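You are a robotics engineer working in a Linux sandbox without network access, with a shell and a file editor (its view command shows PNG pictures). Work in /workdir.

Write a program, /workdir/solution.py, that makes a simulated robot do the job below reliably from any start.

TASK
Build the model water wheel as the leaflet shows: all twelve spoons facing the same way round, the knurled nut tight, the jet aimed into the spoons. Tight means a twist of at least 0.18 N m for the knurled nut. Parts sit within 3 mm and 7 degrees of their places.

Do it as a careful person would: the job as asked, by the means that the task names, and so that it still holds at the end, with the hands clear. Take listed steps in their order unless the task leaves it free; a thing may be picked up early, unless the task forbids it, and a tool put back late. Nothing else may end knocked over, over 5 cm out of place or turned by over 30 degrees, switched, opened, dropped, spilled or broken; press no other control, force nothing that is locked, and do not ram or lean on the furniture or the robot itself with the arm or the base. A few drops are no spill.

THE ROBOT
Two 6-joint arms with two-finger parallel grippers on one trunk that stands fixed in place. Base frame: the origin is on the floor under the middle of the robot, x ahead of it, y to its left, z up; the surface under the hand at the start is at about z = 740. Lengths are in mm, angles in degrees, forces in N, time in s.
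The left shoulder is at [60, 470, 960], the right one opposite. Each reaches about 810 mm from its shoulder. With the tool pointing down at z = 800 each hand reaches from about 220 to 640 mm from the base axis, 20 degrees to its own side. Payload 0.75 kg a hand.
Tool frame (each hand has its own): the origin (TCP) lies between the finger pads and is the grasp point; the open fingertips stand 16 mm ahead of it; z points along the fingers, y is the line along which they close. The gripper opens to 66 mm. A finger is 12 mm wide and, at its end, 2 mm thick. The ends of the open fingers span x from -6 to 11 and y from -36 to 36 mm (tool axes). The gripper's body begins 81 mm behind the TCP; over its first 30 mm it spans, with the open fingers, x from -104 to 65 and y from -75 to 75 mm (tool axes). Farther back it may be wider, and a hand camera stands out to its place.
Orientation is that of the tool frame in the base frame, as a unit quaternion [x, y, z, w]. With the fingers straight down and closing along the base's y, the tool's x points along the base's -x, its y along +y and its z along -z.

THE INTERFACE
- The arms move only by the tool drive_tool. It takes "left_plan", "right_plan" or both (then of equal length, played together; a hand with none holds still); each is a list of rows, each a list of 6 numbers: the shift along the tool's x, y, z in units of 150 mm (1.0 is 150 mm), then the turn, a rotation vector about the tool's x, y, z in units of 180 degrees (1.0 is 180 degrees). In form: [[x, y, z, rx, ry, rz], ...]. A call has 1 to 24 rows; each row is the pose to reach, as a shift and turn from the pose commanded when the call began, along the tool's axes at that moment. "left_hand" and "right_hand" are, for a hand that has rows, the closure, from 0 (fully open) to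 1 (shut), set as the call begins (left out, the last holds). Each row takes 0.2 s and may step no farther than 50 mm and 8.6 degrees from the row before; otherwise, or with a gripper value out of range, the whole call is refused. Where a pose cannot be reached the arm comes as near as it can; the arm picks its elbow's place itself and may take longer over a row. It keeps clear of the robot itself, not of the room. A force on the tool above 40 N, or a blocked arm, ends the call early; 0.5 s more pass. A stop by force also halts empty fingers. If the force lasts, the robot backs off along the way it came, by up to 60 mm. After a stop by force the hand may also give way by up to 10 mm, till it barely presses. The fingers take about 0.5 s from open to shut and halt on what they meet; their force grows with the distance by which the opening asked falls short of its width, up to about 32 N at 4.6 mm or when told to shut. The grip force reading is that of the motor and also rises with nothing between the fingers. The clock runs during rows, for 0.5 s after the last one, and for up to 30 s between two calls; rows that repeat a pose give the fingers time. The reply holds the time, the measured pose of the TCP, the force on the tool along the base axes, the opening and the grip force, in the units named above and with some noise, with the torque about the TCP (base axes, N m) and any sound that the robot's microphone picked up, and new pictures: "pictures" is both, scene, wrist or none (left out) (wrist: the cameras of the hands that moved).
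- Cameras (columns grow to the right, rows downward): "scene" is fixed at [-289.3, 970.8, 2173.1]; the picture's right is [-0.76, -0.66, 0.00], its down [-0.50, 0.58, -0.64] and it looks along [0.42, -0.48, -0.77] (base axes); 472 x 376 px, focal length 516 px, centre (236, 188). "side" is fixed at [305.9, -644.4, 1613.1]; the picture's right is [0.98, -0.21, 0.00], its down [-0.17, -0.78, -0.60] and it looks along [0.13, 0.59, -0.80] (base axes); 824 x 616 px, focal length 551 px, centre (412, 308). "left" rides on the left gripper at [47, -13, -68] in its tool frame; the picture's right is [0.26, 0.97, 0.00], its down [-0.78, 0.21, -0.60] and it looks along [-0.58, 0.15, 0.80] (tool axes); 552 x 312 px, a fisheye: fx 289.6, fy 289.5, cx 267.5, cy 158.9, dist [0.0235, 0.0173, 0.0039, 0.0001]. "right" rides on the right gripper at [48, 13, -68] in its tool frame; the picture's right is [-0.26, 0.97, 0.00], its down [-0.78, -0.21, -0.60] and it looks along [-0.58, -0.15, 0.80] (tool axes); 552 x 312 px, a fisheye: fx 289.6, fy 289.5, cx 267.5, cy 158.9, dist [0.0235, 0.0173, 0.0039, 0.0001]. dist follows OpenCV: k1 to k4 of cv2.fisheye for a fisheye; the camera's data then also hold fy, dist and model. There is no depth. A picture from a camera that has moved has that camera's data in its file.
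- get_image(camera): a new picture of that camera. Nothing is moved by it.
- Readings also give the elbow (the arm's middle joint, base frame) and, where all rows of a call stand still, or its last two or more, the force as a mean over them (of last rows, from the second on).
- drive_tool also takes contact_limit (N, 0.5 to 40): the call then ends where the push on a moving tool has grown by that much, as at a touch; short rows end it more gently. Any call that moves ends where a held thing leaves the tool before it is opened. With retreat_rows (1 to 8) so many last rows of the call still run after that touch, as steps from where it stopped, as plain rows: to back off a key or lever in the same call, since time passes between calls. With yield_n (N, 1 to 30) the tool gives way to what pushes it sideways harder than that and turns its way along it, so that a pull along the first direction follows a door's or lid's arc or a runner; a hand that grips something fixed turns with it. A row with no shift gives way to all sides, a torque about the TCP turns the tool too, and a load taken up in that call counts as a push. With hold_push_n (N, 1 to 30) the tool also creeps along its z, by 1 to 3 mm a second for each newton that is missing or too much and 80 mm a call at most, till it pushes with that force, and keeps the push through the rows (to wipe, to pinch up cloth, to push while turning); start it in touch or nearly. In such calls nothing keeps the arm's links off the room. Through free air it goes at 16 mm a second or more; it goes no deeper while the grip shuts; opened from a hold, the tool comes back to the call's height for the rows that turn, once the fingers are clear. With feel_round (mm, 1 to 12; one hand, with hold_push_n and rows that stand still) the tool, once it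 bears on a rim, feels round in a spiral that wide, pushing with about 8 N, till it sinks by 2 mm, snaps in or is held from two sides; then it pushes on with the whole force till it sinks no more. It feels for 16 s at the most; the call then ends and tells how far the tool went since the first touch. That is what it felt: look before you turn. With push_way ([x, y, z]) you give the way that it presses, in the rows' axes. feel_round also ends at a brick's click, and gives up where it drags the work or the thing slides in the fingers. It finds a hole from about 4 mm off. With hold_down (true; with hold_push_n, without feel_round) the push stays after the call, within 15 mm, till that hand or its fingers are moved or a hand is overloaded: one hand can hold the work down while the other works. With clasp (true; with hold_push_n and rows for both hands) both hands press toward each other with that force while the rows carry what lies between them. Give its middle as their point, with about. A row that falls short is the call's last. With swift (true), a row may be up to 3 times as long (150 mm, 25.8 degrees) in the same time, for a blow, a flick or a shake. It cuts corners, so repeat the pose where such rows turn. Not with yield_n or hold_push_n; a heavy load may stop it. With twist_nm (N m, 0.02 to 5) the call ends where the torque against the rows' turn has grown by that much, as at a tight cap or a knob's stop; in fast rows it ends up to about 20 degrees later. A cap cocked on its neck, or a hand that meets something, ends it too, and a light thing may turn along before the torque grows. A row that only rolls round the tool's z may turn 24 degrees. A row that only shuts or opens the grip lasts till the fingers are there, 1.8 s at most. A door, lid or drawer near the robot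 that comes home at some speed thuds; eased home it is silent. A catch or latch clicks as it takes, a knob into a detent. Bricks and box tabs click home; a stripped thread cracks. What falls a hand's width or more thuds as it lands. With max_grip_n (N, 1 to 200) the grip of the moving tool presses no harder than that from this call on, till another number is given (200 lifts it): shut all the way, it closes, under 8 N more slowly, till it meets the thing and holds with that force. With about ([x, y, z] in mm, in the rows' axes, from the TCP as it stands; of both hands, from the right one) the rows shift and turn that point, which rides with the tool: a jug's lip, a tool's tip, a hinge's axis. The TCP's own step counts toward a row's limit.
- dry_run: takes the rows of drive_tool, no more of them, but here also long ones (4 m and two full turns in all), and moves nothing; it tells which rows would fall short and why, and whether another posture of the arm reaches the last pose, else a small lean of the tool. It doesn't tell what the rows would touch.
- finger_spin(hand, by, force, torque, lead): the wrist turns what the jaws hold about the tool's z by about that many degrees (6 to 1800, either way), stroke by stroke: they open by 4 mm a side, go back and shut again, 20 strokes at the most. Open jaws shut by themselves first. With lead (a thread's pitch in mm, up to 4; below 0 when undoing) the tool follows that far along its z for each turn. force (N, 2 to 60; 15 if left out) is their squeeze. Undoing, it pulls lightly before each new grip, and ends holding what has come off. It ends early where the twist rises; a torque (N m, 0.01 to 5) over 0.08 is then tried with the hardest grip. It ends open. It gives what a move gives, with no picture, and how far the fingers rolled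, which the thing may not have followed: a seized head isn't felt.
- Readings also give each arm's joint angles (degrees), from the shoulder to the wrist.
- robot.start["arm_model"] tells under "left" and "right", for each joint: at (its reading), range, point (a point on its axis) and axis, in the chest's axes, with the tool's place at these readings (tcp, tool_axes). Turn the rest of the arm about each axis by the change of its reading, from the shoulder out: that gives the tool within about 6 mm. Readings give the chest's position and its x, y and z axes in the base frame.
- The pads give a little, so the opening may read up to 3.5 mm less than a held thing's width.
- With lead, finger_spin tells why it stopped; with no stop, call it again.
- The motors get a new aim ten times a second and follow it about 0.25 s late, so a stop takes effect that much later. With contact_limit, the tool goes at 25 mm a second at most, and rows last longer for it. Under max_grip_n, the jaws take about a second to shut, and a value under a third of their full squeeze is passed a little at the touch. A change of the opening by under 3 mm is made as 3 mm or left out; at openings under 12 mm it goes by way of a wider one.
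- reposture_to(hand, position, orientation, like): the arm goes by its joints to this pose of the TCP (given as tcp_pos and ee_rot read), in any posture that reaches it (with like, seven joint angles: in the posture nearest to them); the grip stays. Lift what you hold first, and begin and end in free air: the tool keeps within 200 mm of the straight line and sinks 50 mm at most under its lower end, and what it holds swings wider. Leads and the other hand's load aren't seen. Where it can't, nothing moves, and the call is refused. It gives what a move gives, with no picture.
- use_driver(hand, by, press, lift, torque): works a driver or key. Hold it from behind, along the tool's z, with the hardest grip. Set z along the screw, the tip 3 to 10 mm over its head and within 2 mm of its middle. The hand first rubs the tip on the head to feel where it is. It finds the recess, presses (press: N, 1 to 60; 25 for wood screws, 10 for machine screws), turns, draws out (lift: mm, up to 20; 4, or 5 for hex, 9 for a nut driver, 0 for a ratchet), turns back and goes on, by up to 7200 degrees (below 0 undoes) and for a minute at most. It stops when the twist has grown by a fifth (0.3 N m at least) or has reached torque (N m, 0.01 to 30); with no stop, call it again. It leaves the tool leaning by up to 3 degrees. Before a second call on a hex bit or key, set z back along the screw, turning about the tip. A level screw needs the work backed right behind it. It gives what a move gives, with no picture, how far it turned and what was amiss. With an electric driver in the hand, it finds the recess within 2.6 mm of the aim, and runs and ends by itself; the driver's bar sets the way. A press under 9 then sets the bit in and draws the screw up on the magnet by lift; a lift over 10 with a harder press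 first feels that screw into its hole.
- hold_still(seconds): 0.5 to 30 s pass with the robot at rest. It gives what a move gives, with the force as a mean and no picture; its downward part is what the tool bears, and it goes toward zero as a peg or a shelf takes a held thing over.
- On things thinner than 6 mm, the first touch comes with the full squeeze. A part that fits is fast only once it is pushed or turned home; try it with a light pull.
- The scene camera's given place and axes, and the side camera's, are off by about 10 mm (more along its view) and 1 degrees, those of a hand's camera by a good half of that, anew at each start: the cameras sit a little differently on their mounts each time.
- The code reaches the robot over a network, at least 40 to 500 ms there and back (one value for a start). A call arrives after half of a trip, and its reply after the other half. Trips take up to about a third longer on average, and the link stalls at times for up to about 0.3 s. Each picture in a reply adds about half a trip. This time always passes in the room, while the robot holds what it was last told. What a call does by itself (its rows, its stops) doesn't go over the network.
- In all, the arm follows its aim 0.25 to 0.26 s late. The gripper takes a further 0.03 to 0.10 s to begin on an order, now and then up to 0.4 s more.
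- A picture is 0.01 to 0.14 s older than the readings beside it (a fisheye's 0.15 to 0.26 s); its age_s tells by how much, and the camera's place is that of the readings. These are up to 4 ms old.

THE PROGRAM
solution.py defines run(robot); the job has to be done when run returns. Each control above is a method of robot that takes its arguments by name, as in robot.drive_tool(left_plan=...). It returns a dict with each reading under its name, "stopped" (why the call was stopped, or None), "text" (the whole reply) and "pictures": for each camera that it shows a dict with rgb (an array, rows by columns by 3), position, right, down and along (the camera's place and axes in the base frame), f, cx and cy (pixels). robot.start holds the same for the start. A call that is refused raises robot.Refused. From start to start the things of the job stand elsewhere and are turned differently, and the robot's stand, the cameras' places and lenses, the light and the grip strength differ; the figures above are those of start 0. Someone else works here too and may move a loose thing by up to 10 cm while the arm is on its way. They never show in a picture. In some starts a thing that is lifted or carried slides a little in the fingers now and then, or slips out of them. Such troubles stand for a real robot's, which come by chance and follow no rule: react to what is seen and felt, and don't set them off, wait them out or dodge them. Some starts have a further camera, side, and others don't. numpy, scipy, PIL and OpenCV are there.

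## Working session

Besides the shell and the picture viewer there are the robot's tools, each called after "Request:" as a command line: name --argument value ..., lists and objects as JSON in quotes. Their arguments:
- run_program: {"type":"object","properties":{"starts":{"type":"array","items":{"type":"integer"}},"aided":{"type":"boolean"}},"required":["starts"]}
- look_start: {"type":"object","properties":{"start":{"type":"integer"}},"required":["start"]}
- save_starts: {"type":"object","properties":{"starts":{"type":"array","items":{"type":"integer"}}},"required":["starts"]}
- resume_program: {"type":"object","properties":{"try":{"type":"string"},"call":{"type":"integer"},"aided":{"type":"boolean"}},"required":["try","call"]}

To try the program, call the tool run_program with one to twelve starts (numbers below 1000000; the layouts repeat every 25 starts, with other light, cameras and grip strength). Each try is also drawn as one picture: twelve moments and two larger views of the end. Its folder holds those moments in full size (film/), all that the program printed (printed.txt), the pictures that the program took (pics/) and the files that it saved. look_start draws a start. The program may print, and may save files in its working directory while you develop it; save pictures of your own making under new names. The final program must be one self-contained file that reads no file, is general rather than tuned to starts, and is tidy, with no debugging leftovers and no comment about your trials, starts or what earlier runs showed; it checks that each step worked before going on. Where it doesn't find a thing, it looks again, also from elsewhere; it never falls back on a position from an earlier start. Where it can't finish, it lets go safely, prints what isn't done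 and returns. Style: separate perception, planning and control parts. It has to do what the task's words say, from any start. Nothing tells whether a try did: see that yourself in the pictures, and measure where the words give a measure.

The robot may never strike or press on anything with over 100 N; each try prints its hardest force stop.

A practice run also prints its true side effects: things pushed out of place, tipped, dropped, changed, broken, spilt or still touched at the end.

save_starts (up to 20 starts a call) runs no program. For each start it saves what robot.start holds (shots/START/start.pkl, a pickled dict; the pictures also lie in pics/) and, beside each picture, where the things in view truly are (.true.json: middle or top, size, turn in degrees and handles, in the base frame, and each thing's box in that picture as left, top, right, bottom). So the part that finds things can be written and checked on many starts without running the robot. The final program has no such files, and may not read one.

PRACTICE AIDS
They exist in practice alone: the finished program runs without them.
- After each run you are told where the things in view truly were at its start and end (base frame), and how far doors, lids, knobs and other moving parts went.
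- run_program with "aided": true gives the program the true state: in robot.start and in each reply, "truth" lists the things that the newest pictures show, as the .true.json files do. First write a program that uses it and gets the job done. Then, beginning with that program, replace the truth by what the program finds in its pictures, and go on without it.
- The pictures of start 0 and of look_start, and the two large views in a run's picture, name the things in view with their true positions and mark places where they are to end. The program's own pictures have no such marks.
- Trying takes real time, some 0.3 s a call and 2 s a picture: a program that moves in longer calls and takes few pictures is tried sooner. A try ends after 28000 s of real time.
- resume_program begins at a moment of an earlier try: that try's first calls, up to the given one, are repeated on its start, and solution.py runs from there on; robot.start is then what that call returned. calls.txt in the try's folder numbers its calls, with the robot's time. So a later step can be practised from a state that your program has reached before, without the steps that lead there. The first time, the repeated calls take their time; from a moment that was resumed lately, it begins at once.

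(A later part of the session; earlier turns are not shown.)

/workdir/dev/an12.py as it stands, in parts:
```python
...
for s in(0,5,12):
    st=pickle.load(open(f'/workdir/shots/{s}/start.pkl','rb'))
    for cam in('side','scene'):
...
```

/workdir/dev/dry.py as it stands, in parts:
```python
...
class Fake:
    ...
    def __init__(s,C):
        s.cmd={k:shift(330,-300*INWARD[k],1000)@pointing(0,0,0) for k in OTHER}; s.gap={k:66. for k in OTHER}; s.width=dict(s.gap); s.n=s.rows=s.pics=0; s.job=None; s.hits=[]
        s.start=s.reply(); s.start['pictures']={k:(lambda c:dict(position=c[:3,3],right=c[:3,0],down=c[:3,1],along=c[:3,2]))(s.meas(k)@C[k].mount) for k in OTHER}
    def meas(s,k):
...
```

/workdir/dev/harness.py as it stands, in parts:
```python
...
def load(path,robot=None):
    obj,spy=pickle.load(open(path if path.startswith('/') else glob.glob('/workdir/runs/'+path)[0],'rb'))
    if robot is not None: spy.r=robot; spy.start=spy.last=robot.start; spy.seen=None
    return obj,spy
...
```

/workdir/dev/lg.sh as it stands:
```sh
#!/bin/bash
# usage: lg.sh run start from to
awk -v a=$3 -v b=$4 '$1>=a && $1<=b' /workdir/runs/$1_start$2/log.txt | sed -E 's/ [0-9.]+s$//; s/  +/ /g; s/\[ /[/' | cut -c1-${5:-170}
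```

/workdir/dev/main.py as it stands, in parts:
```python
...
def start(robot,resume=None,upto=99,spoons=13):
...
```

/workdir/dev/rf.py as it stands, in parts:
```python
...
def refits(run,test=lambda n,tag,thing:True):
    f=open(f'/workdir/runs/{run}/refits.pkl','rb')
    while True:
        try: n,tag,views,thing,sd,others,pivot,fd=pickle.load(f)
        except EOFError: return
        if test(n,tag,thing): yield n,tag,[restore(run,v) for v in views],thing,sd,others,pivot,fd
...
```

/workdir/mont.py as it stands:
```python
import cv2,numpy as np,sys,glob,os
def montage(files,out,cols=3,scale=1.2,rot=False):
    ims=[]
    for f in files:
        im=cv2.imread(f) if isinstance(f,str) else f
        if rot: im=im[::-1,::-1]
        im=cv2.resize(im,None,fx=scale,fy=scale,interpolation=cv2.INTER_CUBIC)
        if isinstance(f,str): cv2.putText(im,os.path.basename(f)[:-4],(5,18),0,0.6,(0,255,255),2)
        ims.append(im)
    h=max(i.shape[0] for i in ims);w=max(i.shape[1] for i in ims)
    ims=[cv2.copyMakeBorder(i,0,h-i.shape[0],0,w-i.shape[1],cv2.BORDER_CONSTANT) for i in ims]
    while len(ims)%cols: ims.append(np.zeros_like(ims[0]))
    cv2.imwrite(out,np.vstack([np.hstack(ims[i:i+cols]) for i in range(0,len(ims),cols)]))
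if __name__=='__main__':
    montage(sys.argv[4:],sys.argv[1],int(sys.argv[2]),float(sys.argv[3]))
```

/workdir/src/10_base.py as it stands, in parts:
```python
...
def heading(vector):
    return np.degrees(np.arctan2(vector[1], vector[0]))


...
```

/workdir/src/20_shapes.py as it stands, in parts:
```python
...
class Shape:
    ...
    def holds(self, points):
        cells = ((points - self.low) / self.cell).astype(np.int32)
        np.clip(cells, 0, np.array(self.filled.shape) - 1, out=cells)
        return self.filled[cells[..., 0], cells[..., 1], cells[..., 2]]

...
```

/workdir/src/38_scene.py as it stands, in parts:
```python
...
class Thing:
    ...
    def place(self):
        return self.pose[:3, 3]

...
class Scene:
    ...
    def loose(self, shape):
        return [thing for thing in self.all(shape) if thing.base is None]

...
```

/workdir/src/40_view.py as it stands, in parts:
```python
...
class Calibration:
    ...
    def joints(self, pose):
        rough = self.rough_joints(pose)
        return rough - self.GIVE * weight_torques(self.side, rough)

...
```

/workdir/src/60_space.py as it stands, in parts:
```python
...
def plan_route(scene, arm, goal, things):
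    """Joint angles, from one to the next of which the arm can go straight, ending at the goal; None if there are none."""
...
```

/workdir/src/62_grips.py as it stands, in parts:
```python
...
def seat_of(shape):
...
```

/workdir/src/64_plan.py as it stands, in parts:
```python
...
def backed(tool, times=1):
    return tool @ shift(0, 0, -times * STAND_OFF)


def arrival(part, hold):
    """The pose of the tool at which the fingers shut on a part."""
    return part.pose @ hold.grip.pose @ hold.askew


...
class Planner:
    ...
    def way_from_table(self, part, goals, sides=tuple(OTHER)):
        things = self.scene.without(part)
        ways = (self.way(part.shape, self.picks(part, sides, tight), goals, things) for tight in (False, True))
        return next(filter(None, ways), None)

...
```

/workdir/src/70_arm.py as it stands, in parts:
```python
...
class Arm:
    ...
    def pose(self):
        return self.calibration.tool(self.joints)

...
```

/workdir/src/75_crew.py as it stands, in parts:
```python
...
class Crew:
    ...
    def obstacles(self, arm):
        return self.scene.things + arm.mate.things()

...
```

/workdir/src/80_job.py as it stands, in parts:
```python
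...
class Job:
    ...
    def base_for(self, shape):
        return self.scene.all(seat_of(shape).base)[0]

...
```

```bash
cd /workdir && cat dev/t30.py; echo ------; cat dev/t33.py; echo -----; cat dev/rf.py; echo -----; cat dev/main.py
```

```text
from rf import *
PADDLE=Shape('paddle',[block(24,STEM_WIDTH,-6.9,6.9,31.4,spacing=2),SPOON.solids[-1]],SPOON.cell)
LOOKS[PADDLE]=LOOKS[SPOON]
R=[]
for s in map(int,sys.argv[1:]):
    for n,tag,views,thing,sd,others,pivot,f in refits(f'023_start{s}',lambda n,tag,t:tag=='base' and t.shape is HUB):
        riders=[r.at(f.pose@r.pose) for r in f.riders]
        allth=riders+[o for o in others]
        if any(r.shape is COVER for r in riders): continue
        poses=f.pose@seat_of(SPOON).poses; pad=[Thing(PADDLE,p) for p in poses]; hub=Thing(HUB,f.pose)
        bel=[any(t.shape is SPOON and np.linalg.norm(t.place-p[:3,3])<8 for t in allth) for p in poses]
        row=[]
        for p in pad:
            e=edge_support(views,p,[hub]+pad,1.5); 
            row.append((len(e)-1,e.sum()/len(e),tint_share(views,p,[hub]+pad)))
        R.append((s,n,len(views),bool(f.riders),bel,np.array(row)))
pickle.dump(R,open(f'v/census{sys.argv[1]}.pkl','wb'))
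------
from rf import *
import lib
def evid(views,thing,others):
    tot=np.zeros(2)
    for view,tr in trace_all(views,thing,others,None):
        _,some=np.unique((tr.pixels//4).astype(int)@[1000,1],return_index=True)
        tot+=support(view,tr,1.2)[some].sum(),len(some)
    return tot
def hullev(views,thing,others):
    tot=np.zeros(2)
    for view,tr in trace_all(views,thing,others,None):
        hull=cv2.convexHull(view.pixels(apply(thing.pose,thing.shape.points)).astype(np.float32))
        keep=np.flatnonzero([cv2.pointPolygonTest(hull,tuple(map(float,p)),True)<1 for p in tr.pixels])
        _,some=np.unique((tr.pixels[keep]//4).astype(int)@[1000,1],return_index=True)
        tot+=support(view,tr,1.2)[keep[some]].sum(),len(some)
    return tot
def offered(views,part,tool):
    pinch=tool@shift(PINCH-2*UP); v=views[-1]; sight=unit(part.centre-v.place); a=unit(np.cross(sight,part.pose[:3,0])); b=np.cross(a,sight)
    G=[(i,j,t) for i in np.arange(-6,7,1.5) for j in (-4,0,4) for t in range(-24,25,2)]
    moves=np.array([shift(a*i+b*j)@pinch@ry(t)@inverse(pinch) for i,j,t in G])
    sc=edge_scores(views,part,moves); out=[]
    for k in np.argsort(-sc)[:8]:
        f=align(views,part.at(moves[k]@part.pose),OFFERED_SD,NARROW,()); f.merit=merit(views,f,(),1.5)-0.002*abs(G[k][2]); out.append(f)
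    return best_of(out+[refit(views,part,OFFERED_SD,())])
R=[]
for s in map(int,sys.argv[1:]):
    L=list(refits(f'023_start{s}',lambda n,tag,t:t.shape is SPOON and tag in('pass_over','sits'))); k=0
    while k<len(L)-1:
        a,b=L[k],L[k+1]
        if a[0]!=b[0] or abs(a[3].pose[:3,1]@b[3].pose[:3,1]+1)>0.01: k+=1; continue
        k+=2; n,tag,views,thing,sd,others,pivot,f=a; row=[]
        for t in (thing,b[3]):
            g=offered(views,t,views[0].blinds[0].pose) if tag=='pass_over' else refit(views,t,sd,others)
            B=Thing(BOWL,g.pose); row.append((g.merit,*evid(views,B,others),*hullev(views,B,others)))
        R.append((s,n,tag,len(views),a[7].merit-b[7].merit,np.array(row)))
pickle.dump(R,open(f'v/face{sys.argv[1]}.pkl','wb'))
-----
from main import *
@cache
def index(run,side):
    fs=sorted(glob.glob(f'/workdir/runs/{run}/pics/*_{side}.json'),key=lambda f:int(f.split('/')[-1].split('_')[0])); J=[json.load(open(f)) for f in fs]
    return fs,np.array([[*j['position'],*np.multiply(j['along'],100)] for j in J])
@cache
def clock(run):
    fs=sorted(glob.glob(f'/workdir/runs/{run}/pics/*.json'),key=lambda f:int(f.split('/')[-1].split('_')[0])); N=[int(f.split('/')[-1].split('_')[0]) for f in fs]
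    n=max(int(f.split('/')[-1][1:5]) for f in glob.glob(f'/workdir/runs/{run}/o*.jpg')); return [0,n],[0,max(N)]
def restore(run,v):
    if v.rgb is None:
        fs,P=index(run,v.calibration.side); c=tool_pose(v.calibration.side,v.joints)@v.calibration.mount
        d=np.linalg.norm(P-np.r_[c[:3,3],100*c[:3,2]],axis=1); N=np.array([int(f.split('/')[-1].split('_')[0]) for f in fs])
        k=np.argmin(d+0.02*abs(N-np.interp(v.n,*clock(run)))); v.file=fs[k][:-4]+'png'
        v.rgb=np.ascontiguousarray(cv2.imread(v.file)[...,::-1]); v.locate()
    return v
def refits(run,test=lambda n,tag,thing:True):
    f=open(f'/workdir/runs/{run}/refits.pkl','rb')
    while True:
        try: n,tag,views,thing,sd,others,pivot,fd=pickle.load(f)
        except EOFError: return
        if test(n,tag,thing): yield n,tag,[restore(run,v) for v in views],thing,sd,others,pivot,fd
import importlib.util
def raw(name,file):
    import ast
    t=ast.parse(open(glob.glob(f'/workdir/src/{file}*')[0]).read()); d=[x for x in t.body if getattr(x,'name','')==name]
    exec(compile(ast.Module(d,[]),name,'exec'),vars(lib)); return getattr(lib,name)
refit=raw('refit','58')
-----
"""dev runner: the real Job with logging, snapshots, checkpoints. RESUME='run_dir/ck_x.pkl' resumes."""
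from lib import *
import lib, copyreg, traceback, resource
def _shape(name,k): return [v for v in vars(lib).values() if isinstance(v,Shape) and v.name==name][k]
def _red(sh):
    same=[v for v in vars(lib).values() if isinstance(v,Shape) and v.name==sh.name]; return _shape,(sh.name,[id(v) for v in same].index(id(sh)))
copyreg.pickle(Shape,_red)
View.__getstate__=lambda s:{**s.__dict__,'tensors':{},'rgb':None,'free':None}
View.__copy__=lambda s:(lambda v:(v.__dict__.update(s.__dict__),v)[1])(View.__new__(View))
from t9 import wdesc
class Spy:
    def __init__(s,r): s.r=r; s.start=r.start; s.n=0; s.last=r.start; s.seen=None
    def __getstate__(s): return {'n':s.n}
    def __setstate__(s,d): s.__dict__.update(d)
    def __getattr__(s,name):
        if name.startswith('__') or name=='r': raise AttributeError(name)
        if name=='Refused': return s.r.Refused
        def f(**k):
            rep=getattr(s.r,name)(**k); s.n+=1; s.last=rep; s.seen=rep.get('truth') or s.seen
            for w in ('thud','crack','click'):
                if w in rep['text']: log('SOUND',w)
            return rep
        return f
S=[None]
def log(*a):
    with open('log.txt','a') as f: print(S[0].n if S[0] else 0,*[np.round(x,1) if isinstance(x,np.ndarray) else f'{x:.2f}' if isinstance(x,float) else x for x in a],file=f)
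def patch(owner,name):
    def deco(f):
        old=getattr(owner,name); setattr(owner,name,lambda *a,**k:f(old,*a,**k))
    return deco
def caller(skip=('<lambda>','_')):
    return [f.name for f in traceback.extract_stack()[:-1] if '/src/' in f.filename and f.name not in ('refit_either_way','<genexpr>','<listcomp>')][-1]
@patch(Arm,'view_of')
def _(old,s,reply):
    v=old(s,reply); v.n=S[0].n; return v
@patch(lib,'refit')
def _(old,views,thing,sd,others,guesses=(),pivot=None,**k):
    t=time.process_time(); f=old(views,thing,sd,others,guesses,pivot,**k); tag=caller().replace('refit_','').replace('<listcomp>','list')
    st=np.r_[f.centre-thing.centre,step_between(thing.pose,f.pose)[3:]]
    log(' ',tag,thing.shape.name,views[-1].calibration.side[0],len(views),'m',float(f.merit),st,f'{time.process_time()-t:.1f}s')
    if not glob.glob(f'o{S[0].n:04d}_{tag}_{thing.shape.name}*'): cv2.imwrite(f'o{S[0].n:04d}_{tag}_{thing.shape.name}.jpg',overlay(views[-1],f.pieces(),1.5,[o for o in others if o is not thing]),[1,80])
    with open('refits.pkl','ab') as o: pickle.dump((S[0].n,tag,views,thing,sd,list(others),pivot,f),o)
    return f
@patch(Planner,'way')
def _(old,s,shape,*a,**k):
    t=time.process_time(); w=old(s,shape,*a,**k); log('  way',caller()[4:],wdesc(shape,w),f'{time.process_time()-t:.1f}s'); return w
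@patch(Crew,'shut')
def _(old,s,arm,grip,*a):
    try: old(s,arm,grip,*a)
    finally: log('  shut',arm.side[0],'gap',float(arm.gap),'of',grip.width)
@patch(Crew,'reach')
def _(old,s,arm,goal):
    try: old(s,arm,goal)
    finally: log('  reach',step_between(arm.pose,goal))
@patch(Crew,'lower')
def _(old,s,arm,goal,entry):
    follow=arm.follow; out=[]
    def f(aims,*a,**k):
        r=follow(aims,*a,**k); d=apply(inverse(goal),(arm.pose@arm.load.pose)[:3,3]); out.append(('o' if len(aims)>12 else '')+f'{d[0]:.1f},{d[1]:.1f},{(arm.pose@arm.load.pose-goal)[2,3]:.1f}'); return r
    arm.follow=f
    try: return old(s,arm,goal,entry)
    finally: del arm.follow; log('  lower',' '.join(out))
@patch(Crew,'turn_wheel')
def _(old,s,hub,angle): log('  turn_wheel',angle); return old(s,hub,angle)
@patch(Crew,'draw_stand')
def _(old,s,arm,stand,move):
    p=stand.place.copy(); old(s,arm,stand,move); log('! draw',move,stand.place-p)
@patch(Crew,'put_down')
def _(old,s,arm): log('  put_down'); return old(s,arm)
@patch(Arm,'twist_about')
def _(old,s,p):
    t=old(s,p); TW.append(f'{t*100:.0f}'); return t
TW=[]
@patch(Job,'check_nut')
def _(old,s,*a):
    g=old(s,*a); log('  nut gap',float(g),'twists',' '.join(TW)); TW.clear(); return g
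@patch(lib,'find')
def _(old,views,shape,*a,**k):
    t=time.process_time(); f=old(views,shape,*a,**k); log('  find',shape.name,' '.join(f'{x.merit:.2f}' for x in f),f[0].centre if len(f)==1 else '',f'{time.process_time()-t:.0f}s'); return f
@patch(Job,'choose')
def _(old,s,shape):
    part,way=old(s,shape); log('  chose',shape.name,part.centre); return part,way
@patch(Job,'recover')
def _(old,s,trouble,**k):
    log('TROUBLE',trouble); 
    if S[0] and S[0].seen: pickle.dump(S[0].seen,open(f'truth{S[0].n}.pkl','wb'))
    return old(s,trouble,**k)
def start(robot,resume=None,upto=99,spoons=13):
    skip=False
    if resume:
        job,spy,index=pickle.load(open('/workdir/runs/'+resume,'rb')); spy.r=robot; spy.start=spy.last=robot.start; spy.seen=None
    else: spy=Spy(robot); job=Job(spy); index=0
    S[0]=spy; steps=job.steps(); t0=time.time()
    for k,(name,step) in list(enumerate(steps))[index:upto]:
        if 3<k<17 and (skip or k-3>spoons): continue
        log('STEP',k,name,f'{time.time()-t0:.0f}s')
        try: ok=job.persist(name,step)
        except Exception: log(traceback.format_exc()); print(traceback.format_exc()[-600:]); ok=False
        skip|=not ok
        if not ok:
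            log('FAILED',name); print('NOT DONE',name); job.persist(*steps[-1])
            if k<4: break
        pickle.dump((job,spy,k+1),open(f'ck_{k+1}.pkl','wb'))
    log('END',f'cpu {time.process_time():.0f}s wall {time.time()-t0:.0f}s mem {resource.getrusage(0).ru_maxrss//1024}MB')
```

```bash
cd /workdir && dev/lg.sh 023 1 1040 1150 150 | head -130
```

```text
1040 loose pulley r 2 m 1.05 [-0.7 0.5 -1.7 -1. -0.1 -2.9]
1040 way from_table 4.0 R:w54l15
1042 loose pulley r 3 m 1.02 [-0.1 -0.1 0.2 -0.3 0.2 -1.1]
1046 reach [-0.4 1.2 0.6 -0.1 0.2 0.1]
1047 shut r gap 51.90 of 54
1048 held pulley r 1 m 0.84 [-0.7 -0.4 -0.4 -0.9 0.1 -0.3]
1048 way from_hand 2.3 R:w54l14
1049 held pulley r 1 m 0.92 [-0.3 -0.7 -0.3 -1. -0.1 0.2]
1049 base hub r 3 m 0.73 [0.3 -0.1 0.1 0.4 0.3 0. ]
1050 held pulley r 1 m 0.91 [-0.4 -0.6 -0.3 -0.5 -0.6 0.1]
1050 base hub r 4 m 0.72 [0.3 -0. -0. 0.4 0.4 -0. ]
1054 lower 0.3,0.7,17.3 -0.3,0.4,12.2 -0.3,0.0,7.0 0.0,0.0,-1.3
1056 sits pulley r 1 m 1.13 [0. -0.5 -1.4 -2. 0.6 -0.2]
1056 STEP 21 fit the nozzle
1056 way from_table 4.5 R:w25l40
1056 chose nozzle [460.5 -487.3 764. ]
1059 base stand r 2 m 1.09 [-8.1 -2.6 -0.3 0.1 0.1 0.3]
1061 loose nozzle r 2 m 1.03 [-0.1 0. -0.1 -1.3 -2. 0.4]
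1061 way from_table 3.9 R:w25l40
1065 TROUBLE the right arm was stopped: stopped in row 15 (right hand): the force on the tool passed its limit at 43 N (the readings are from after th
1065 way from_table 3.9 R:w25l40
1065 chose nozzle [460.4 -487.2 763.9]
1069 base stand r 2 m 1.10 [-0.1 -0.2 -0.6 0. -0.1 -0.1]
1071 loose nozzle r 2 m 1.02 [-0.6 0.3 -0.6 0.9 0.1 -1.1]
1071 way from_table 3.9 R:w25l40
1075 TROUBLE the right arm was stopped: stopped in row 15 (right hand): the force on the tool passed its limit at 45 N (the readings are from after th
1075 way from_table 3.9 R:w25l40
1075 chose nozzle [459.7 -486.9 763.3]
1079 base stand r 2 m 1.10 [0.2 0. 0. 0. -0. 0.1]
1081 loose nozzle r 2 m 1.02 [0.3 0.3 -0.4 -1.1 -0.3 0.7]
1081 way from_table 3.9 R:w25l40
1085 TROUBLE the right arm was stopped: stopped in row 15 (right hand): the force on the tool passed its limit at 45 N (the readings are from after th
1085 way from_table 3.9 R:w25l40
1085 chose nozzle [460. -486.6 762.9]
1089 base stand r 2 m 1.07 [0.2 0.2 -0.5 0. -0.1 -0.1]
1091 loose nozzle r 2 m 1.01 [0.1 0.1 0.4 0.5 -0.2 -0.3]
1091 way from_table 4.0 R:w25l40
1095 TROUBLE the right arm was stopped: stopped in row 15 (right hand): the force on the tool passed its limit at 44 N (the readings are from after th
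1095 way from_table 4.0 R:w25l40
1095 chose nozzle [460. -486.4 763.3]
1099 base stand r 2 m 1.09 [0.3 -0.1 -0.2 0. -0.2 -0.1]
1101 loose nozzle r 2 m 1.03 [0. -0.2 0.4 -0.2 0.3 -0. ]
1101 way from_table 3.9 R:w25l40
1105 TROUBLE the right arm was stopped: stopped in row 14 (right hand): the force on the tool passed its limit at 45 N (the readings are from after th
1105 way from_table 3.9 R:w25l40
1105 chose nozzle [460. -486.6 763.7]
1109 base stand r 2 m 1.08 [0.4 -0.2 -0.2 0.1 -0.2 0. ]
1111 loose nozzle r 2 m 1.01 [0.1 -0.2 -0.2 -0.3 0. 0.2]
1111 way from_table 4.0 R:w25l40
1115 TROUBLE the right arm was stopped: stopped in row 15 (right hand): the force on the tool passed its limit at 44 N (the readings are from after th
1115 way from_table 4.0 R:w25l40
1115 chose nozzle [460.2 -486.8 763.4]
1119 base stand r 2 m 1.05 [0.3 -0.2 -0.4 0. -0.3 -0.1]
1121 loose nozzle r 2 m 1.01 [-0.4 0.2 -0.6 0.2 0.2 -0.1]
1121 way from_table 3.9 R:w25l40
1125 TROUBLE the right arm was stopped: stopped in row 14 (right hand): the force on the tool passed its limit at 42 N (the readings are from after th
1125 way from_table 3.9 R:w25l40
1125 chose nozzle [459.8 -486.6 762.8]
1129 base stand r 2 m 1.11 [-0.1 0.3 0.5 0.1 -0.1 0.1]
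1131 loose nozzle r 2 m 1.00 [0.1 0.1 -0.1 0.3 -0.1 -0.1]
1131 way from_table 3.9 R:w25l40
1135 TROUBLE the right arm was stopped: stopped in row 14 (right hand): the force on the tool passed its limit at 40 N (the readings are from after th
1135 way from_table 3.9 R:w25l40
1135 chose nozzle [459.9 -486.5 762.7]
1139 base stand r 2 m 1.08 [0.3 0.5 0.1 0. -0.1 0.1]
1141 loose nozzle r 2 m 1.03 [-0. -0.1 0.8 0.3 -0.3 -0.1]
1141 way from_table 4.0 R:w25l40
1145 TROUBLE the right arm was stopped: stopped in row 14 (right hand): the force on the tool passed its limit at 40 N (the readings are from after th
1145 way from_table 4.0 R:w25l40
1145 chose nozzle [459.9 -486.6 763.5]
1149 base stand r 2 m 1.07 [-0.3 -0.2 0.1 0.1 -0.1 -0.1]
```

```bash
cd /workdir && ls runs/023_start1/o106*.jpg; cat dev/m.py; grep -n "^106[0-9]" runs/023_start1/calls.txt | cut -c1-260; dev/lg.sh 023 1 1065 1065 600
```

```text
runs/023_start1/o1061_loose_nozzle.jpg
runs/023_start1/o1069_base_stand.jpg
import sys,glob,cv2,numpy as np
# usage: m.py run pattern[,pattern] cols width
fs=sorted(sum([glob.glob(f"{'/tmp/mm' if sys.argv[1]=='mm' else '/workdir/runs/'+sys.argv[1]+'*'}/{p}") for p in sys.argv[2].split(',')],[])); cols=int(sys.argv[3]); w=int(sys.argv[4]); ims=[]
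for f in fs:
    im=cv2.imread(f); im=cv2.resize(im,(w,int(w*im.shape[0]/im.shape[1])),interpolation=cv2.INTER_AREA); cv2.putText(im,f.split('/')[-1][:-4],(3,14),0,.5,(0,0,255),1); ims.append(im)
h=max(i.shape[0] for i in ims); ims=[np.pad(i,((0,h-i.shape[0]),(0,0),(0,0))) for i in ims]; ims+=[0*ims[0]]*(-len(ims)%cols)
cv2.imwrite('/workdir/v/a.png',np.vstack([np.hstack(ims[k:k+cols]) for k in range(0,len(ims),cols)]))
1060:1060 3112.6 s drive_tool
1061:1061 3117.8 s drive_tool
1062:1062 3119.2 s drive_tool
1063:1063 3123.6 s drive_tool
1064:1064 3127.8 s drive_tool
1065:1065 3131.2 s drive_tool
1066:1066 3132.6 s drive_tool
1067:1067 3133.5 s reposture_to
1068:1068 3138.0 s drive_tool
1069:1069 3141.8 s drive_tool
1065 TROUBLE the right arm was stopped: stopped in row 15 (right hand): the force on the tool passed its limit at 43 N (the readings are from after the stop); the commanded pose is now the measured one
1065 way from_table 3.9 R:w25l40
1065 chose nozzle [460.4 -487.2 763.9]
```

```bash
cd /workdir && ls runs/023_start1/pics | tail -5; ls runs/023_start1/ | grep -v '^o' | head -50; ls runs/023_start1/o106* runs/023_start1/o107*; grep -i -E "nozzle|side effect|hardest|pushed" runs/023_start1/printed.txt | head -3
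```

```text
980_right.png
988_right.json
988_right.png
996_right.json
996_right.png
calls.txt
ck_1.pkl
ck_10.pkl
ck_11.pkl
ck_12.pkl
ck_13.pkl
ck_14.pkl
ck_15.pkl
ck_16.pkl
ck_17.pkl
ck_18.pkl
ck_19.pkl
ck_2.pkl
ck_20.pkl
ck_21.pkl
ck_22.pkl
ck_23.pkl
ck_3.pkl
ck_4.pkl
ck_5.pkl
ck_6.pkl
ck_7.pkl
ck_8.pkl
ck_9.pkl
film
film.png
log.txt
pics
printed.txt
refits.pkl
solution.py
truth1065.pkl
truth1075.pkl
truth1085.pkl
truth1095.pkl
truth1105.pkl
truth1115.pkl
truth1125.pkl
truth1135.pkl
truth1145.pkl
truth595.pkl
truth611.pkl
truth622.pkl
truth629.pkl
truth636.pkl
truth675.pkl
truth734.pkl
truth753.pkl
truth89.pkl
truth927.pkl
runs/023_start1/o1061_loose_nozzle.jpg
runs/023_start1/o1069_base_stand.jpg
runs/023_start1/o1071_loose_nozzle.jpg
runs/023_start1/o1079_base_stand.jpg
fit the nozzle: the right arm was stopped: stopped in row 15 (right hand): the force on the tool passed its limit at 43 N (the readings are from after the stop); the commanded pose is now the measured one
fit the nozzle: the right arm was stopped: stopped in row 15 (right hand): the force on the tool passed its limit at 45 N (the readings are from after the stop); the commanded pose is now the measured one
fit the nozzle: the right arm was stopped: stopped in row 15 (right hand): the force on the tool passed its limit at 45 N (the readings are from after the stop); the commanded pose is now the measured one
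```

```bash
cd /workdir && export OMP_NUM_THREADS=1 OPENBLAS_NUM_THREADS=1 && cat > dev/t36.py <<'E'
from rf import *
job,spy,k=pickle.load(open('/workdir/runs/023_start1/ck_21.pkl','rb'))
sc=job.scene
for t in sc.things:
    if t.shape is not SPOON: print(t.shape.name,t.place.round(1),heading(t.pose[:2,0]).round(1), t.pose[:3,2].round(2))
L=list(refits('023_start1',lambda n,tag,t:1058<n<1066))
for n,tag,views,thing,sd,others,pivot,f in L: print(n,tag,[v.file for v in views])
part=sc.loose(NOZZLE)[0]; part.pose=L[-1][-1].pose; print(part.pose.round(2))
way=job.planner.way_from_table(part,job.base_for(NOZZLE).pose@seat_of(NOZZLE).poses)
h=way.holds[0]; T=arrival(part,h); print(T.round(2)); arm=job.arms[h.side]
print(arm.calibration.joints(T),arm.calibration.joints(backed(T)))
v=L[-1][2][-1]; print(v.joints)
arm.joints=v.joints; arm.gap=h.grip.gap
r=plan_route(sc,arm,arm.calibration.joints(backed(T)),job.crew.obstacles(arm)); print(np.round(r,1))
E
python3 dev/t36.py
```

```text
rack [504.3 260.7 740. ] -0.0 [0. 0. 1.]
tray [ 505.1 -340.4  740. ] 0.0 [0. 0. 1.]
stand [519.7 -22.9 739.6] 179.8 [-0.  0.  1.]
nozzle [ 459.7 -491.9  758.8] 78.7 [-0.02  0.02  1.  ]
washer [519.9 -23.2 777.5] 14.8 [ 0. -0.  1.]
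hub [511.7 -24.7 782.2] 23.7 [ 0.01 -0.    1.  ]
cover [511.7 -26.3 802.8] 98.7 [0.02 0.   1.  ]
nut [512.4 -25.5 823.6] -36.3 [ 0.01 -0.    1.  ]
pulley [512.3 -25.3 841.8] 113.5 [-0.03 -0.01  1.  ]
1059 base ['/workdir/runs/023_start1/pics/1132_right.png', '/workdir/runs/023_start1/pics/1133_right.png']
1061 loose ['/workdir/runs/023_start1/pics/1134_right.png', '/workdir/runs/023_start1/pics/1135_right.png']
[[   0.19   -0.98   -0.05  459.76]
 [   0.98    0.19   -0.01 -491.69]
 [   0.02   -0.05    1.    758.51]
 [   0.      0.      0.      1.  ]]
[[   0.11    0.98    0.16  456.9 ]
 [   0.75   -0.19    0.64 -500.97]
 [   0.66    0.05   -0.75  779.78]
 [   0.      0.      0.      1.  ]]
[-24.04  34.81 108.82  51.97  57.06  35.14] [-26.82  31.87 108.18  48.79  60.69  37.02]
[  -5.11   32.83   83.36    0.87   78.81 -126.42]
[[  -5.1   32.8   83.4    0.9   78.8 -126.4]
 [ -26.8   25.   107.6   46.1   65.9   43. ]
 [ -26.8   31.9  108.2   48.8   60.7   37. ]]
```

View /workdir/runs/023_start1/film.png

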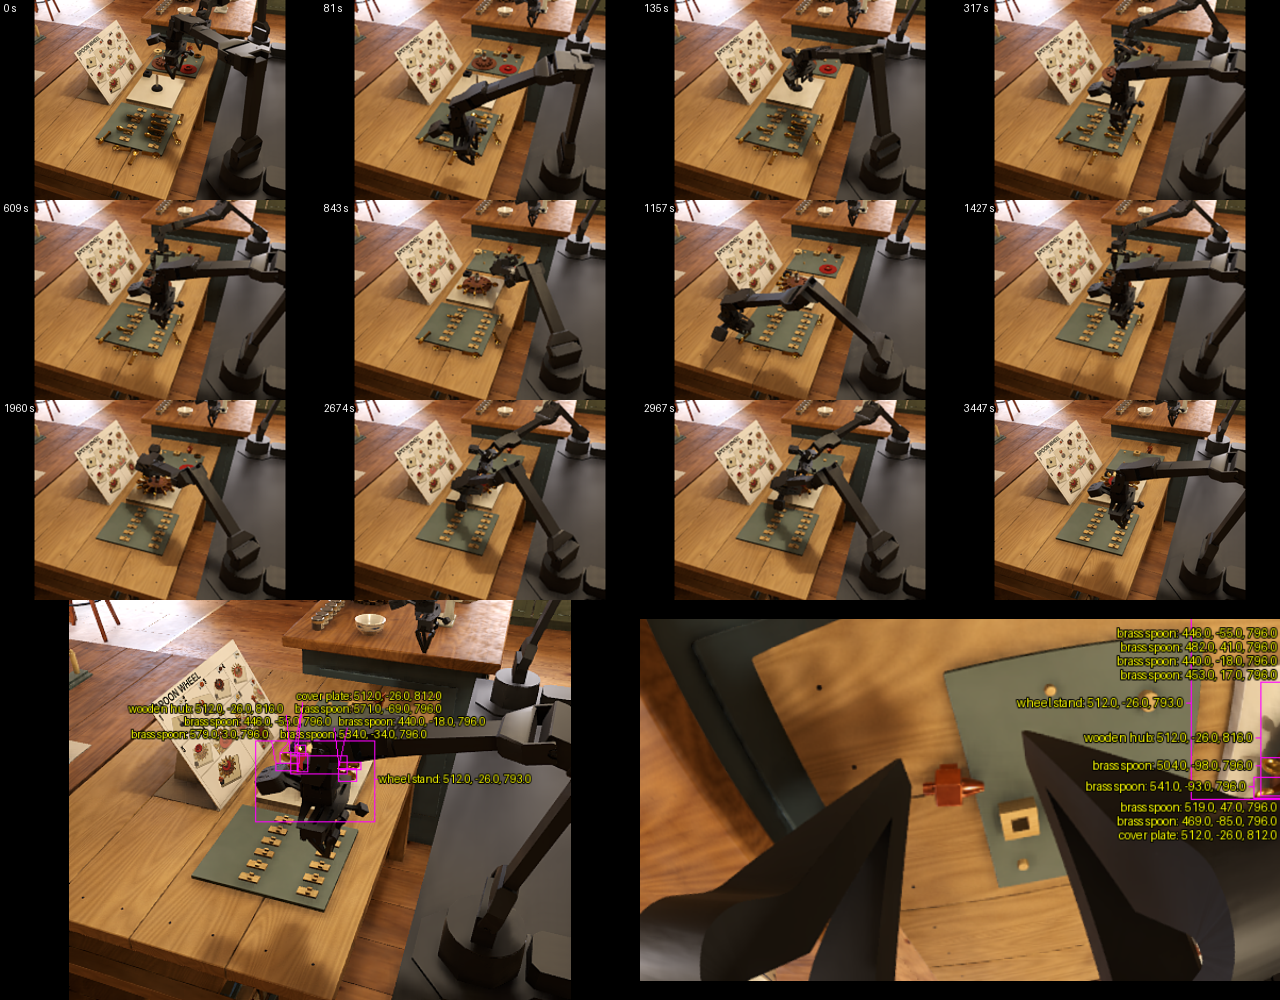

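```bash
cd /workdir && python3 dev/m.py 023_start1/ "o1061*,o1071*,pics/1134_right.png" 2 800 2>&1 || true; ls runs/023_start1/film; python3 - <<'E'
import pickle
for t in pickle.load(open('/workdir/runs/023_start1/truth1065.pkl','rb')):
    if 'spoon' not in str(t.get('name')): print({k:v for k,v in t.items() if k!='box'})
E
```

```text
Traceback (most recent call last):
  File "/workdir/dev/m.py", line 6, in <module>
    h=max(i.shape[0] for i in ims); ims=[np.pad(i,((0,h-i.shape[0]),(0,0),(0,0))) for i in ims]; ims+=[0*ims[0]]*(-len(ims)%cols)
ValueError: max() iterable argument is empty
00_0s.png
01_81s.png
02_135s.png
03_317s.png
04_609s.png
05_843s.png
06_1157s.png
07_1427s.png
08_1960s.png
09_2674s.png
10_2967s.png
11_3447s.png
{'name': 'wheel stand', 'centre': [512.0, -26.0, 793.0], 'size': [260.0, 240.0, 106.0], 'yaw': 90.0, 'tilt': 0, 'foot_top_z': [740.0, 846.0]}
{'name': 'thrust washer', 'centre': [513.0, -26.0, 778.0], 'size': [37.0, 37.0, 8.0], 'yaw': -16.0, 'tilt': 0, 'foot_top_z': [774.0, 782.0]}
{'name': 'wooden hub', 'centre': [512.0, -26.0, 816.0], 'size': [147.0, 147.0, 69.0], 'yaw': -157.0, 'tilt': 0, 'foot_top_z': [782.0, 851.0]}
{'name': 'cover plate', 'centre': [512.0, -26.0, 812.0], 'size': [100.0, 100.0, 16.0], 'yaw': -22.0, 'tilt': 0, 'foot_top_z': [804.0, 820.0]}
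```

```bash
cd /workdir && cat > dev/t37.py <<'E'
from rf import *
import sys
# scene pictures of several starts with a frame of candidates drawn: table edge lines y=+-600,+-700 at z=740 and z=900
ims=[]
for s in map(int,sys.argv[1:]):
    st=pickle.load(open(f'/workdir/shots/{s}/start.pkl','rb')); p=st['pictures']['scene']; im=cv2.resize(p['rgb'][...,2::-1].copy(),None,fx=1,fy=1)
    R=np.c_[p['right'],p['down'],p['along']]
    def px(q): l=(np.array(q,float)-p['position'])@R; return tuple(int(v) for v in (p['cx']+p['f']*l[0]/l[2],p['cy']+p['f']*l[1]/l[2]))
    for y in (-600,600): cv2.line(im,px([200,y,740]),px([800,y,740]),(0,255,0),1)
    cv2.putText(im,str(s),(3,14),0,.5,(0,0,255),2)
    ims.append(cv2.resize(im,(400,320),interpolation=cv2.INTER_AREA))
ims+=[0*ims[0]]*(-len(ims)%5)
cv2.imwrite('v/a.png',np.vstack([np.hstack(ims[k:k+5]) for k in range(0,len(ims),5)]))
E
python3 dev/t37.py $(seq 0 24)
```

```text
(no output)
```

View /workdir/v/a.png

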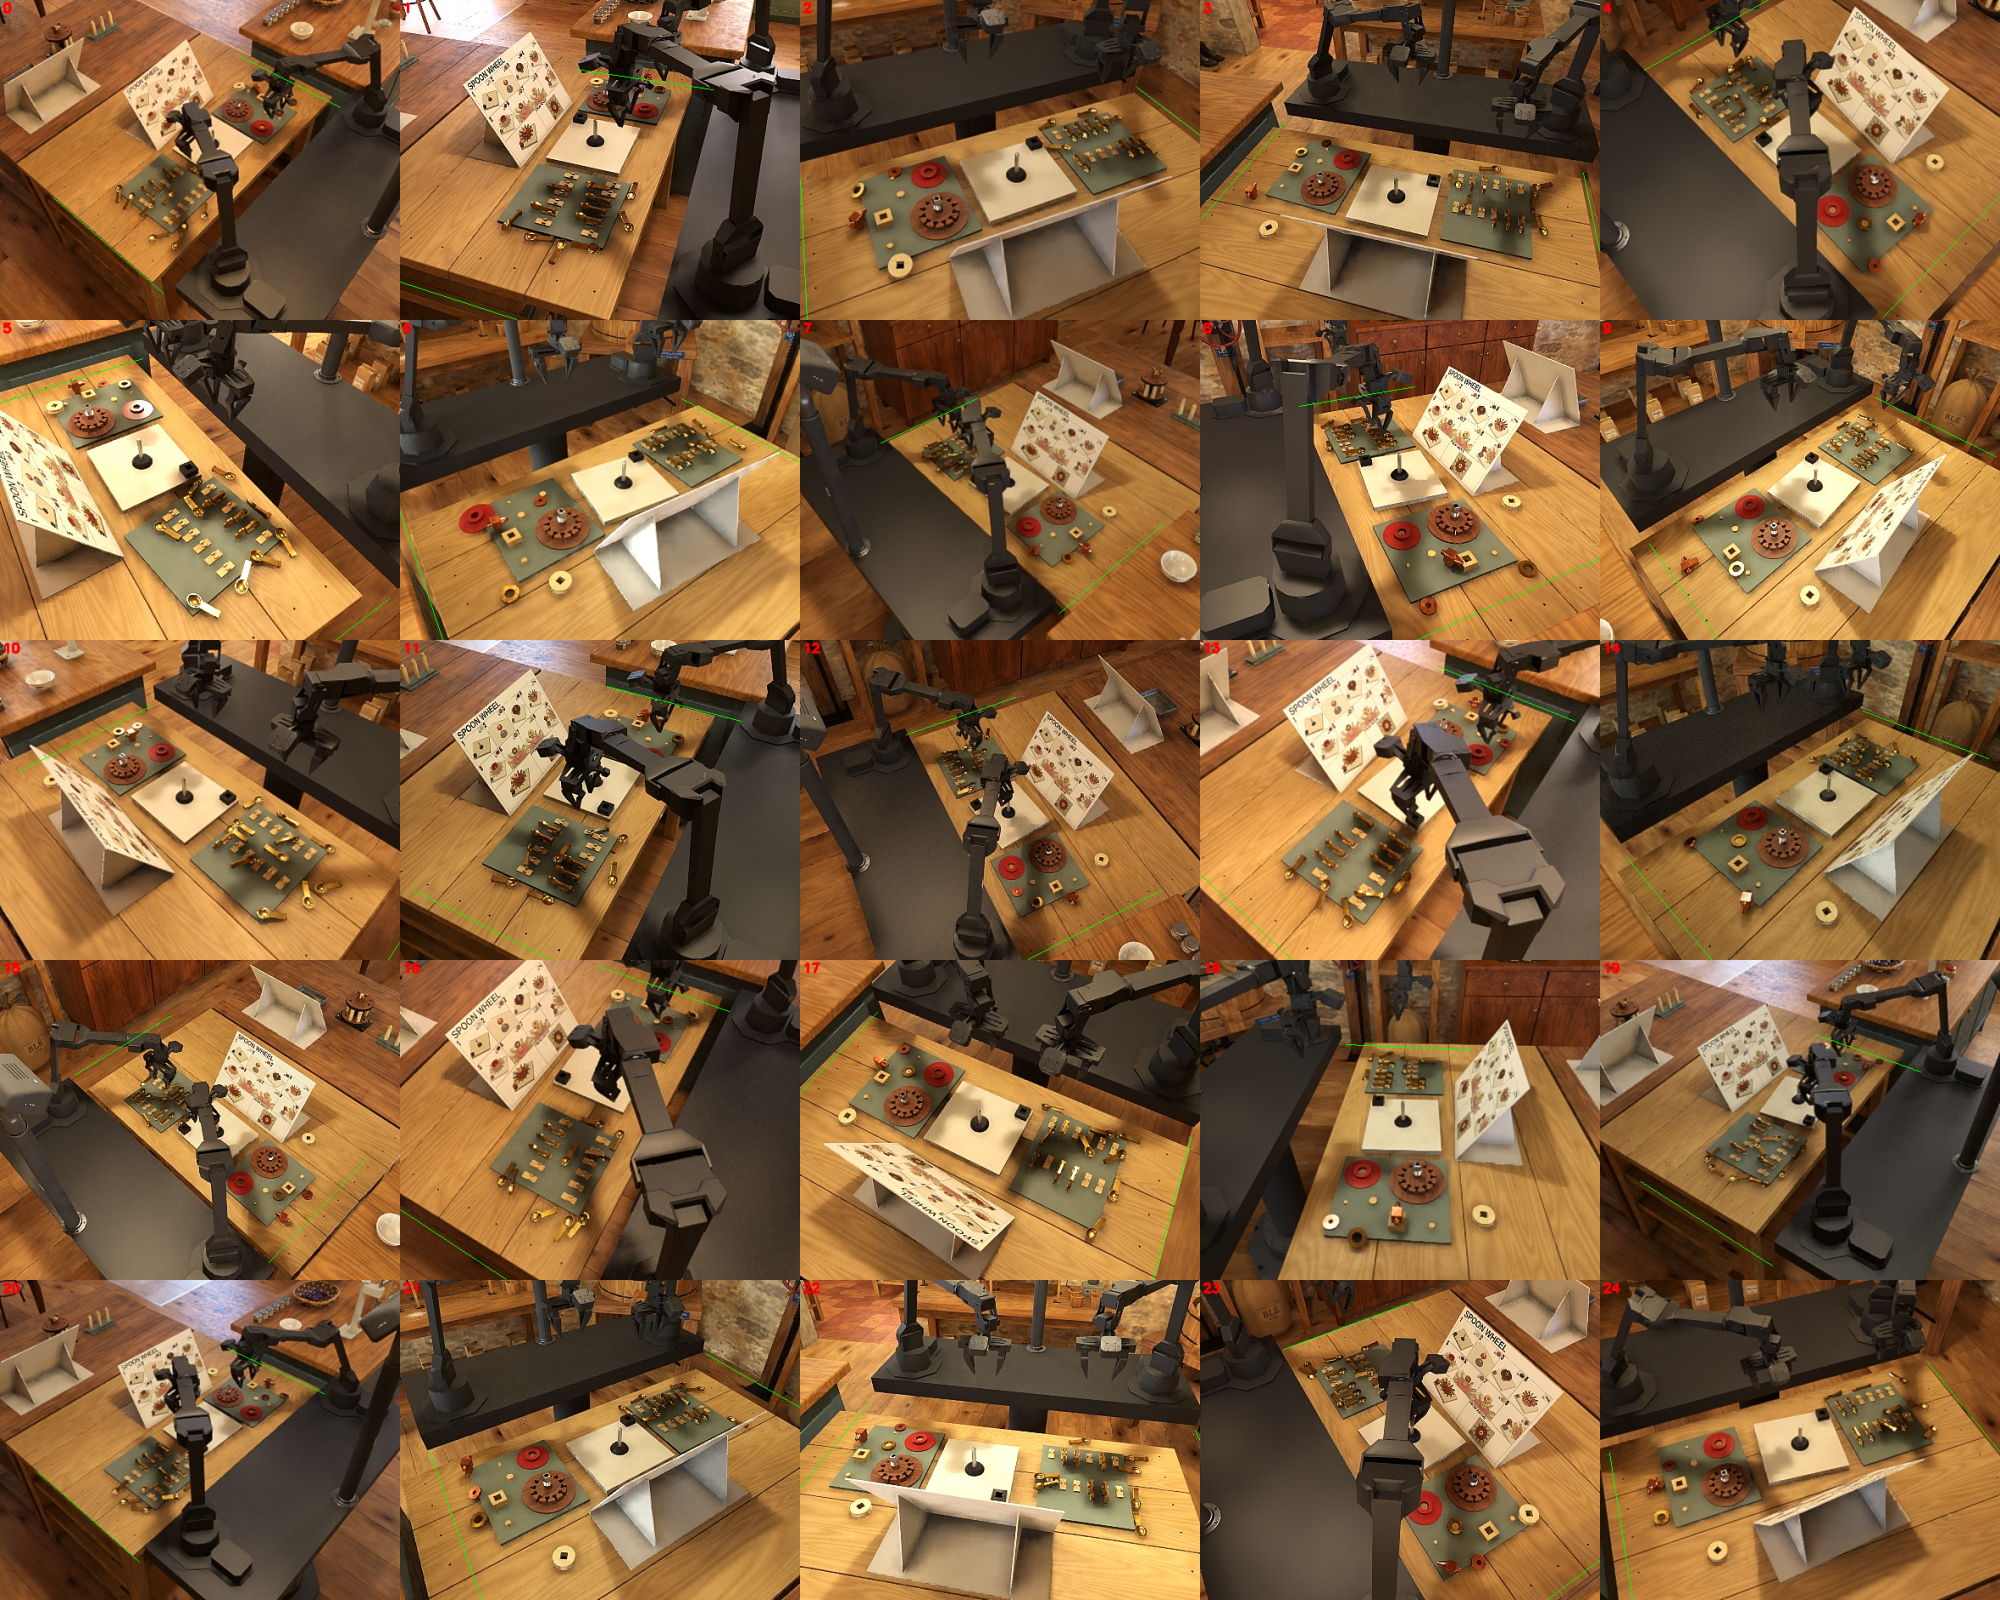

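```bash
cd /workdir && grep -n "def load_survey" -A14 dev/lib.py; grep -n "def load_scene" -A14 dev/lib.py; cat > dev/t38.py <<'E'
from rf import *
s=int(sys.argv[1]); side=sys.argv[2]
job,spy,k=pickle.load(open(f'/workdir/runs/023_start{s}/ck_1.pkl','rb')); cal=job.arms[side].calibration; mid=job.scene.middle; print(mid)
ims=[]
for f in sorted(glob.glob(f'/workdir/runs/023_start{s}/pics/0[0-4]*_{side}.json'))[:19]:
    j=json.load(open(f)); im=cv2.imread(f[:-4]+'png'); cv2.putText(im,f.split('/')[-1],(3,14),0,.5,(0,0,255),1); ims.append(cv2.resize(im,(400,226)))
ims+=[0*ims[0]]*(-len(ims)%4)
cv2.imwrite('v/a.png',np.vstack([np.hstack(ims[k:k+4]) for k in range(0,len(ims),4)]))
E
python3 dev/t38.py 1 right
```

```text
6:def load_survey(s):
7-    f=sorted(glob.glob(f'/workdir/runs/*_start{s}/survey.pkl'))[-1]; out,mounts=pickle.load(open(f,'rb'))
8-    C={k:Calibration(k,m) for k,m in mounts.items()}
9-    V=[View(o['picture'],C[o['side']],o['joints'],o['gap']) for o in out]
10-    return V,C,out
11-def bright(rgb,g=0.75): return (255*(rgb[...,::-1]/255.)**g).astype(np.uint8)
12-def overlay(v,things,scale=2,others=()):
13-    im=cv2.resize(bright(v.rgb),None,fx=scale,fy=scale,interpolation=cv2.INTER_CUBIC)
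14-    for t in things:
15-        for p in trace_edges(v,t,others).pixels: cv2.circle(im,tuple(np.round(((p+0.5)*scale-0.5)*16).astype(int)),10,(255,255,0),-1,cv2.LINE_AA,4)
16-    return im
17-def closeup(v,things,P,half,size=400,others=(),draw=True):
18-    z=unit(P-v.place); x=unit(np.cross(v.pose[:3,1],z)); y=np.cross(z,x); g=np.linspace(-half,half,size)
19-    m=v.pixels(P+g[None,:,None]*x+g[:,None,None]*y).astype(np.float32)
20-    im=bright(cv2.remap(v.rgb,m,None,cv2.INTER_LANCZOS4))
41:def load_scene(s):
42-    V,C,W,T=load_cal(s); K=[Thing(SH[n],p) for n,p in pickle.load(open(f'/workdir/v/things{s}.pkl','rb'))]
43-    sc=Scene(); sc.furnish(*K[:3],load_leaf(s)); sc.things+=K[3:]; return V,C,sc,Planner(sc,C)
[504.74 -39.84]
```

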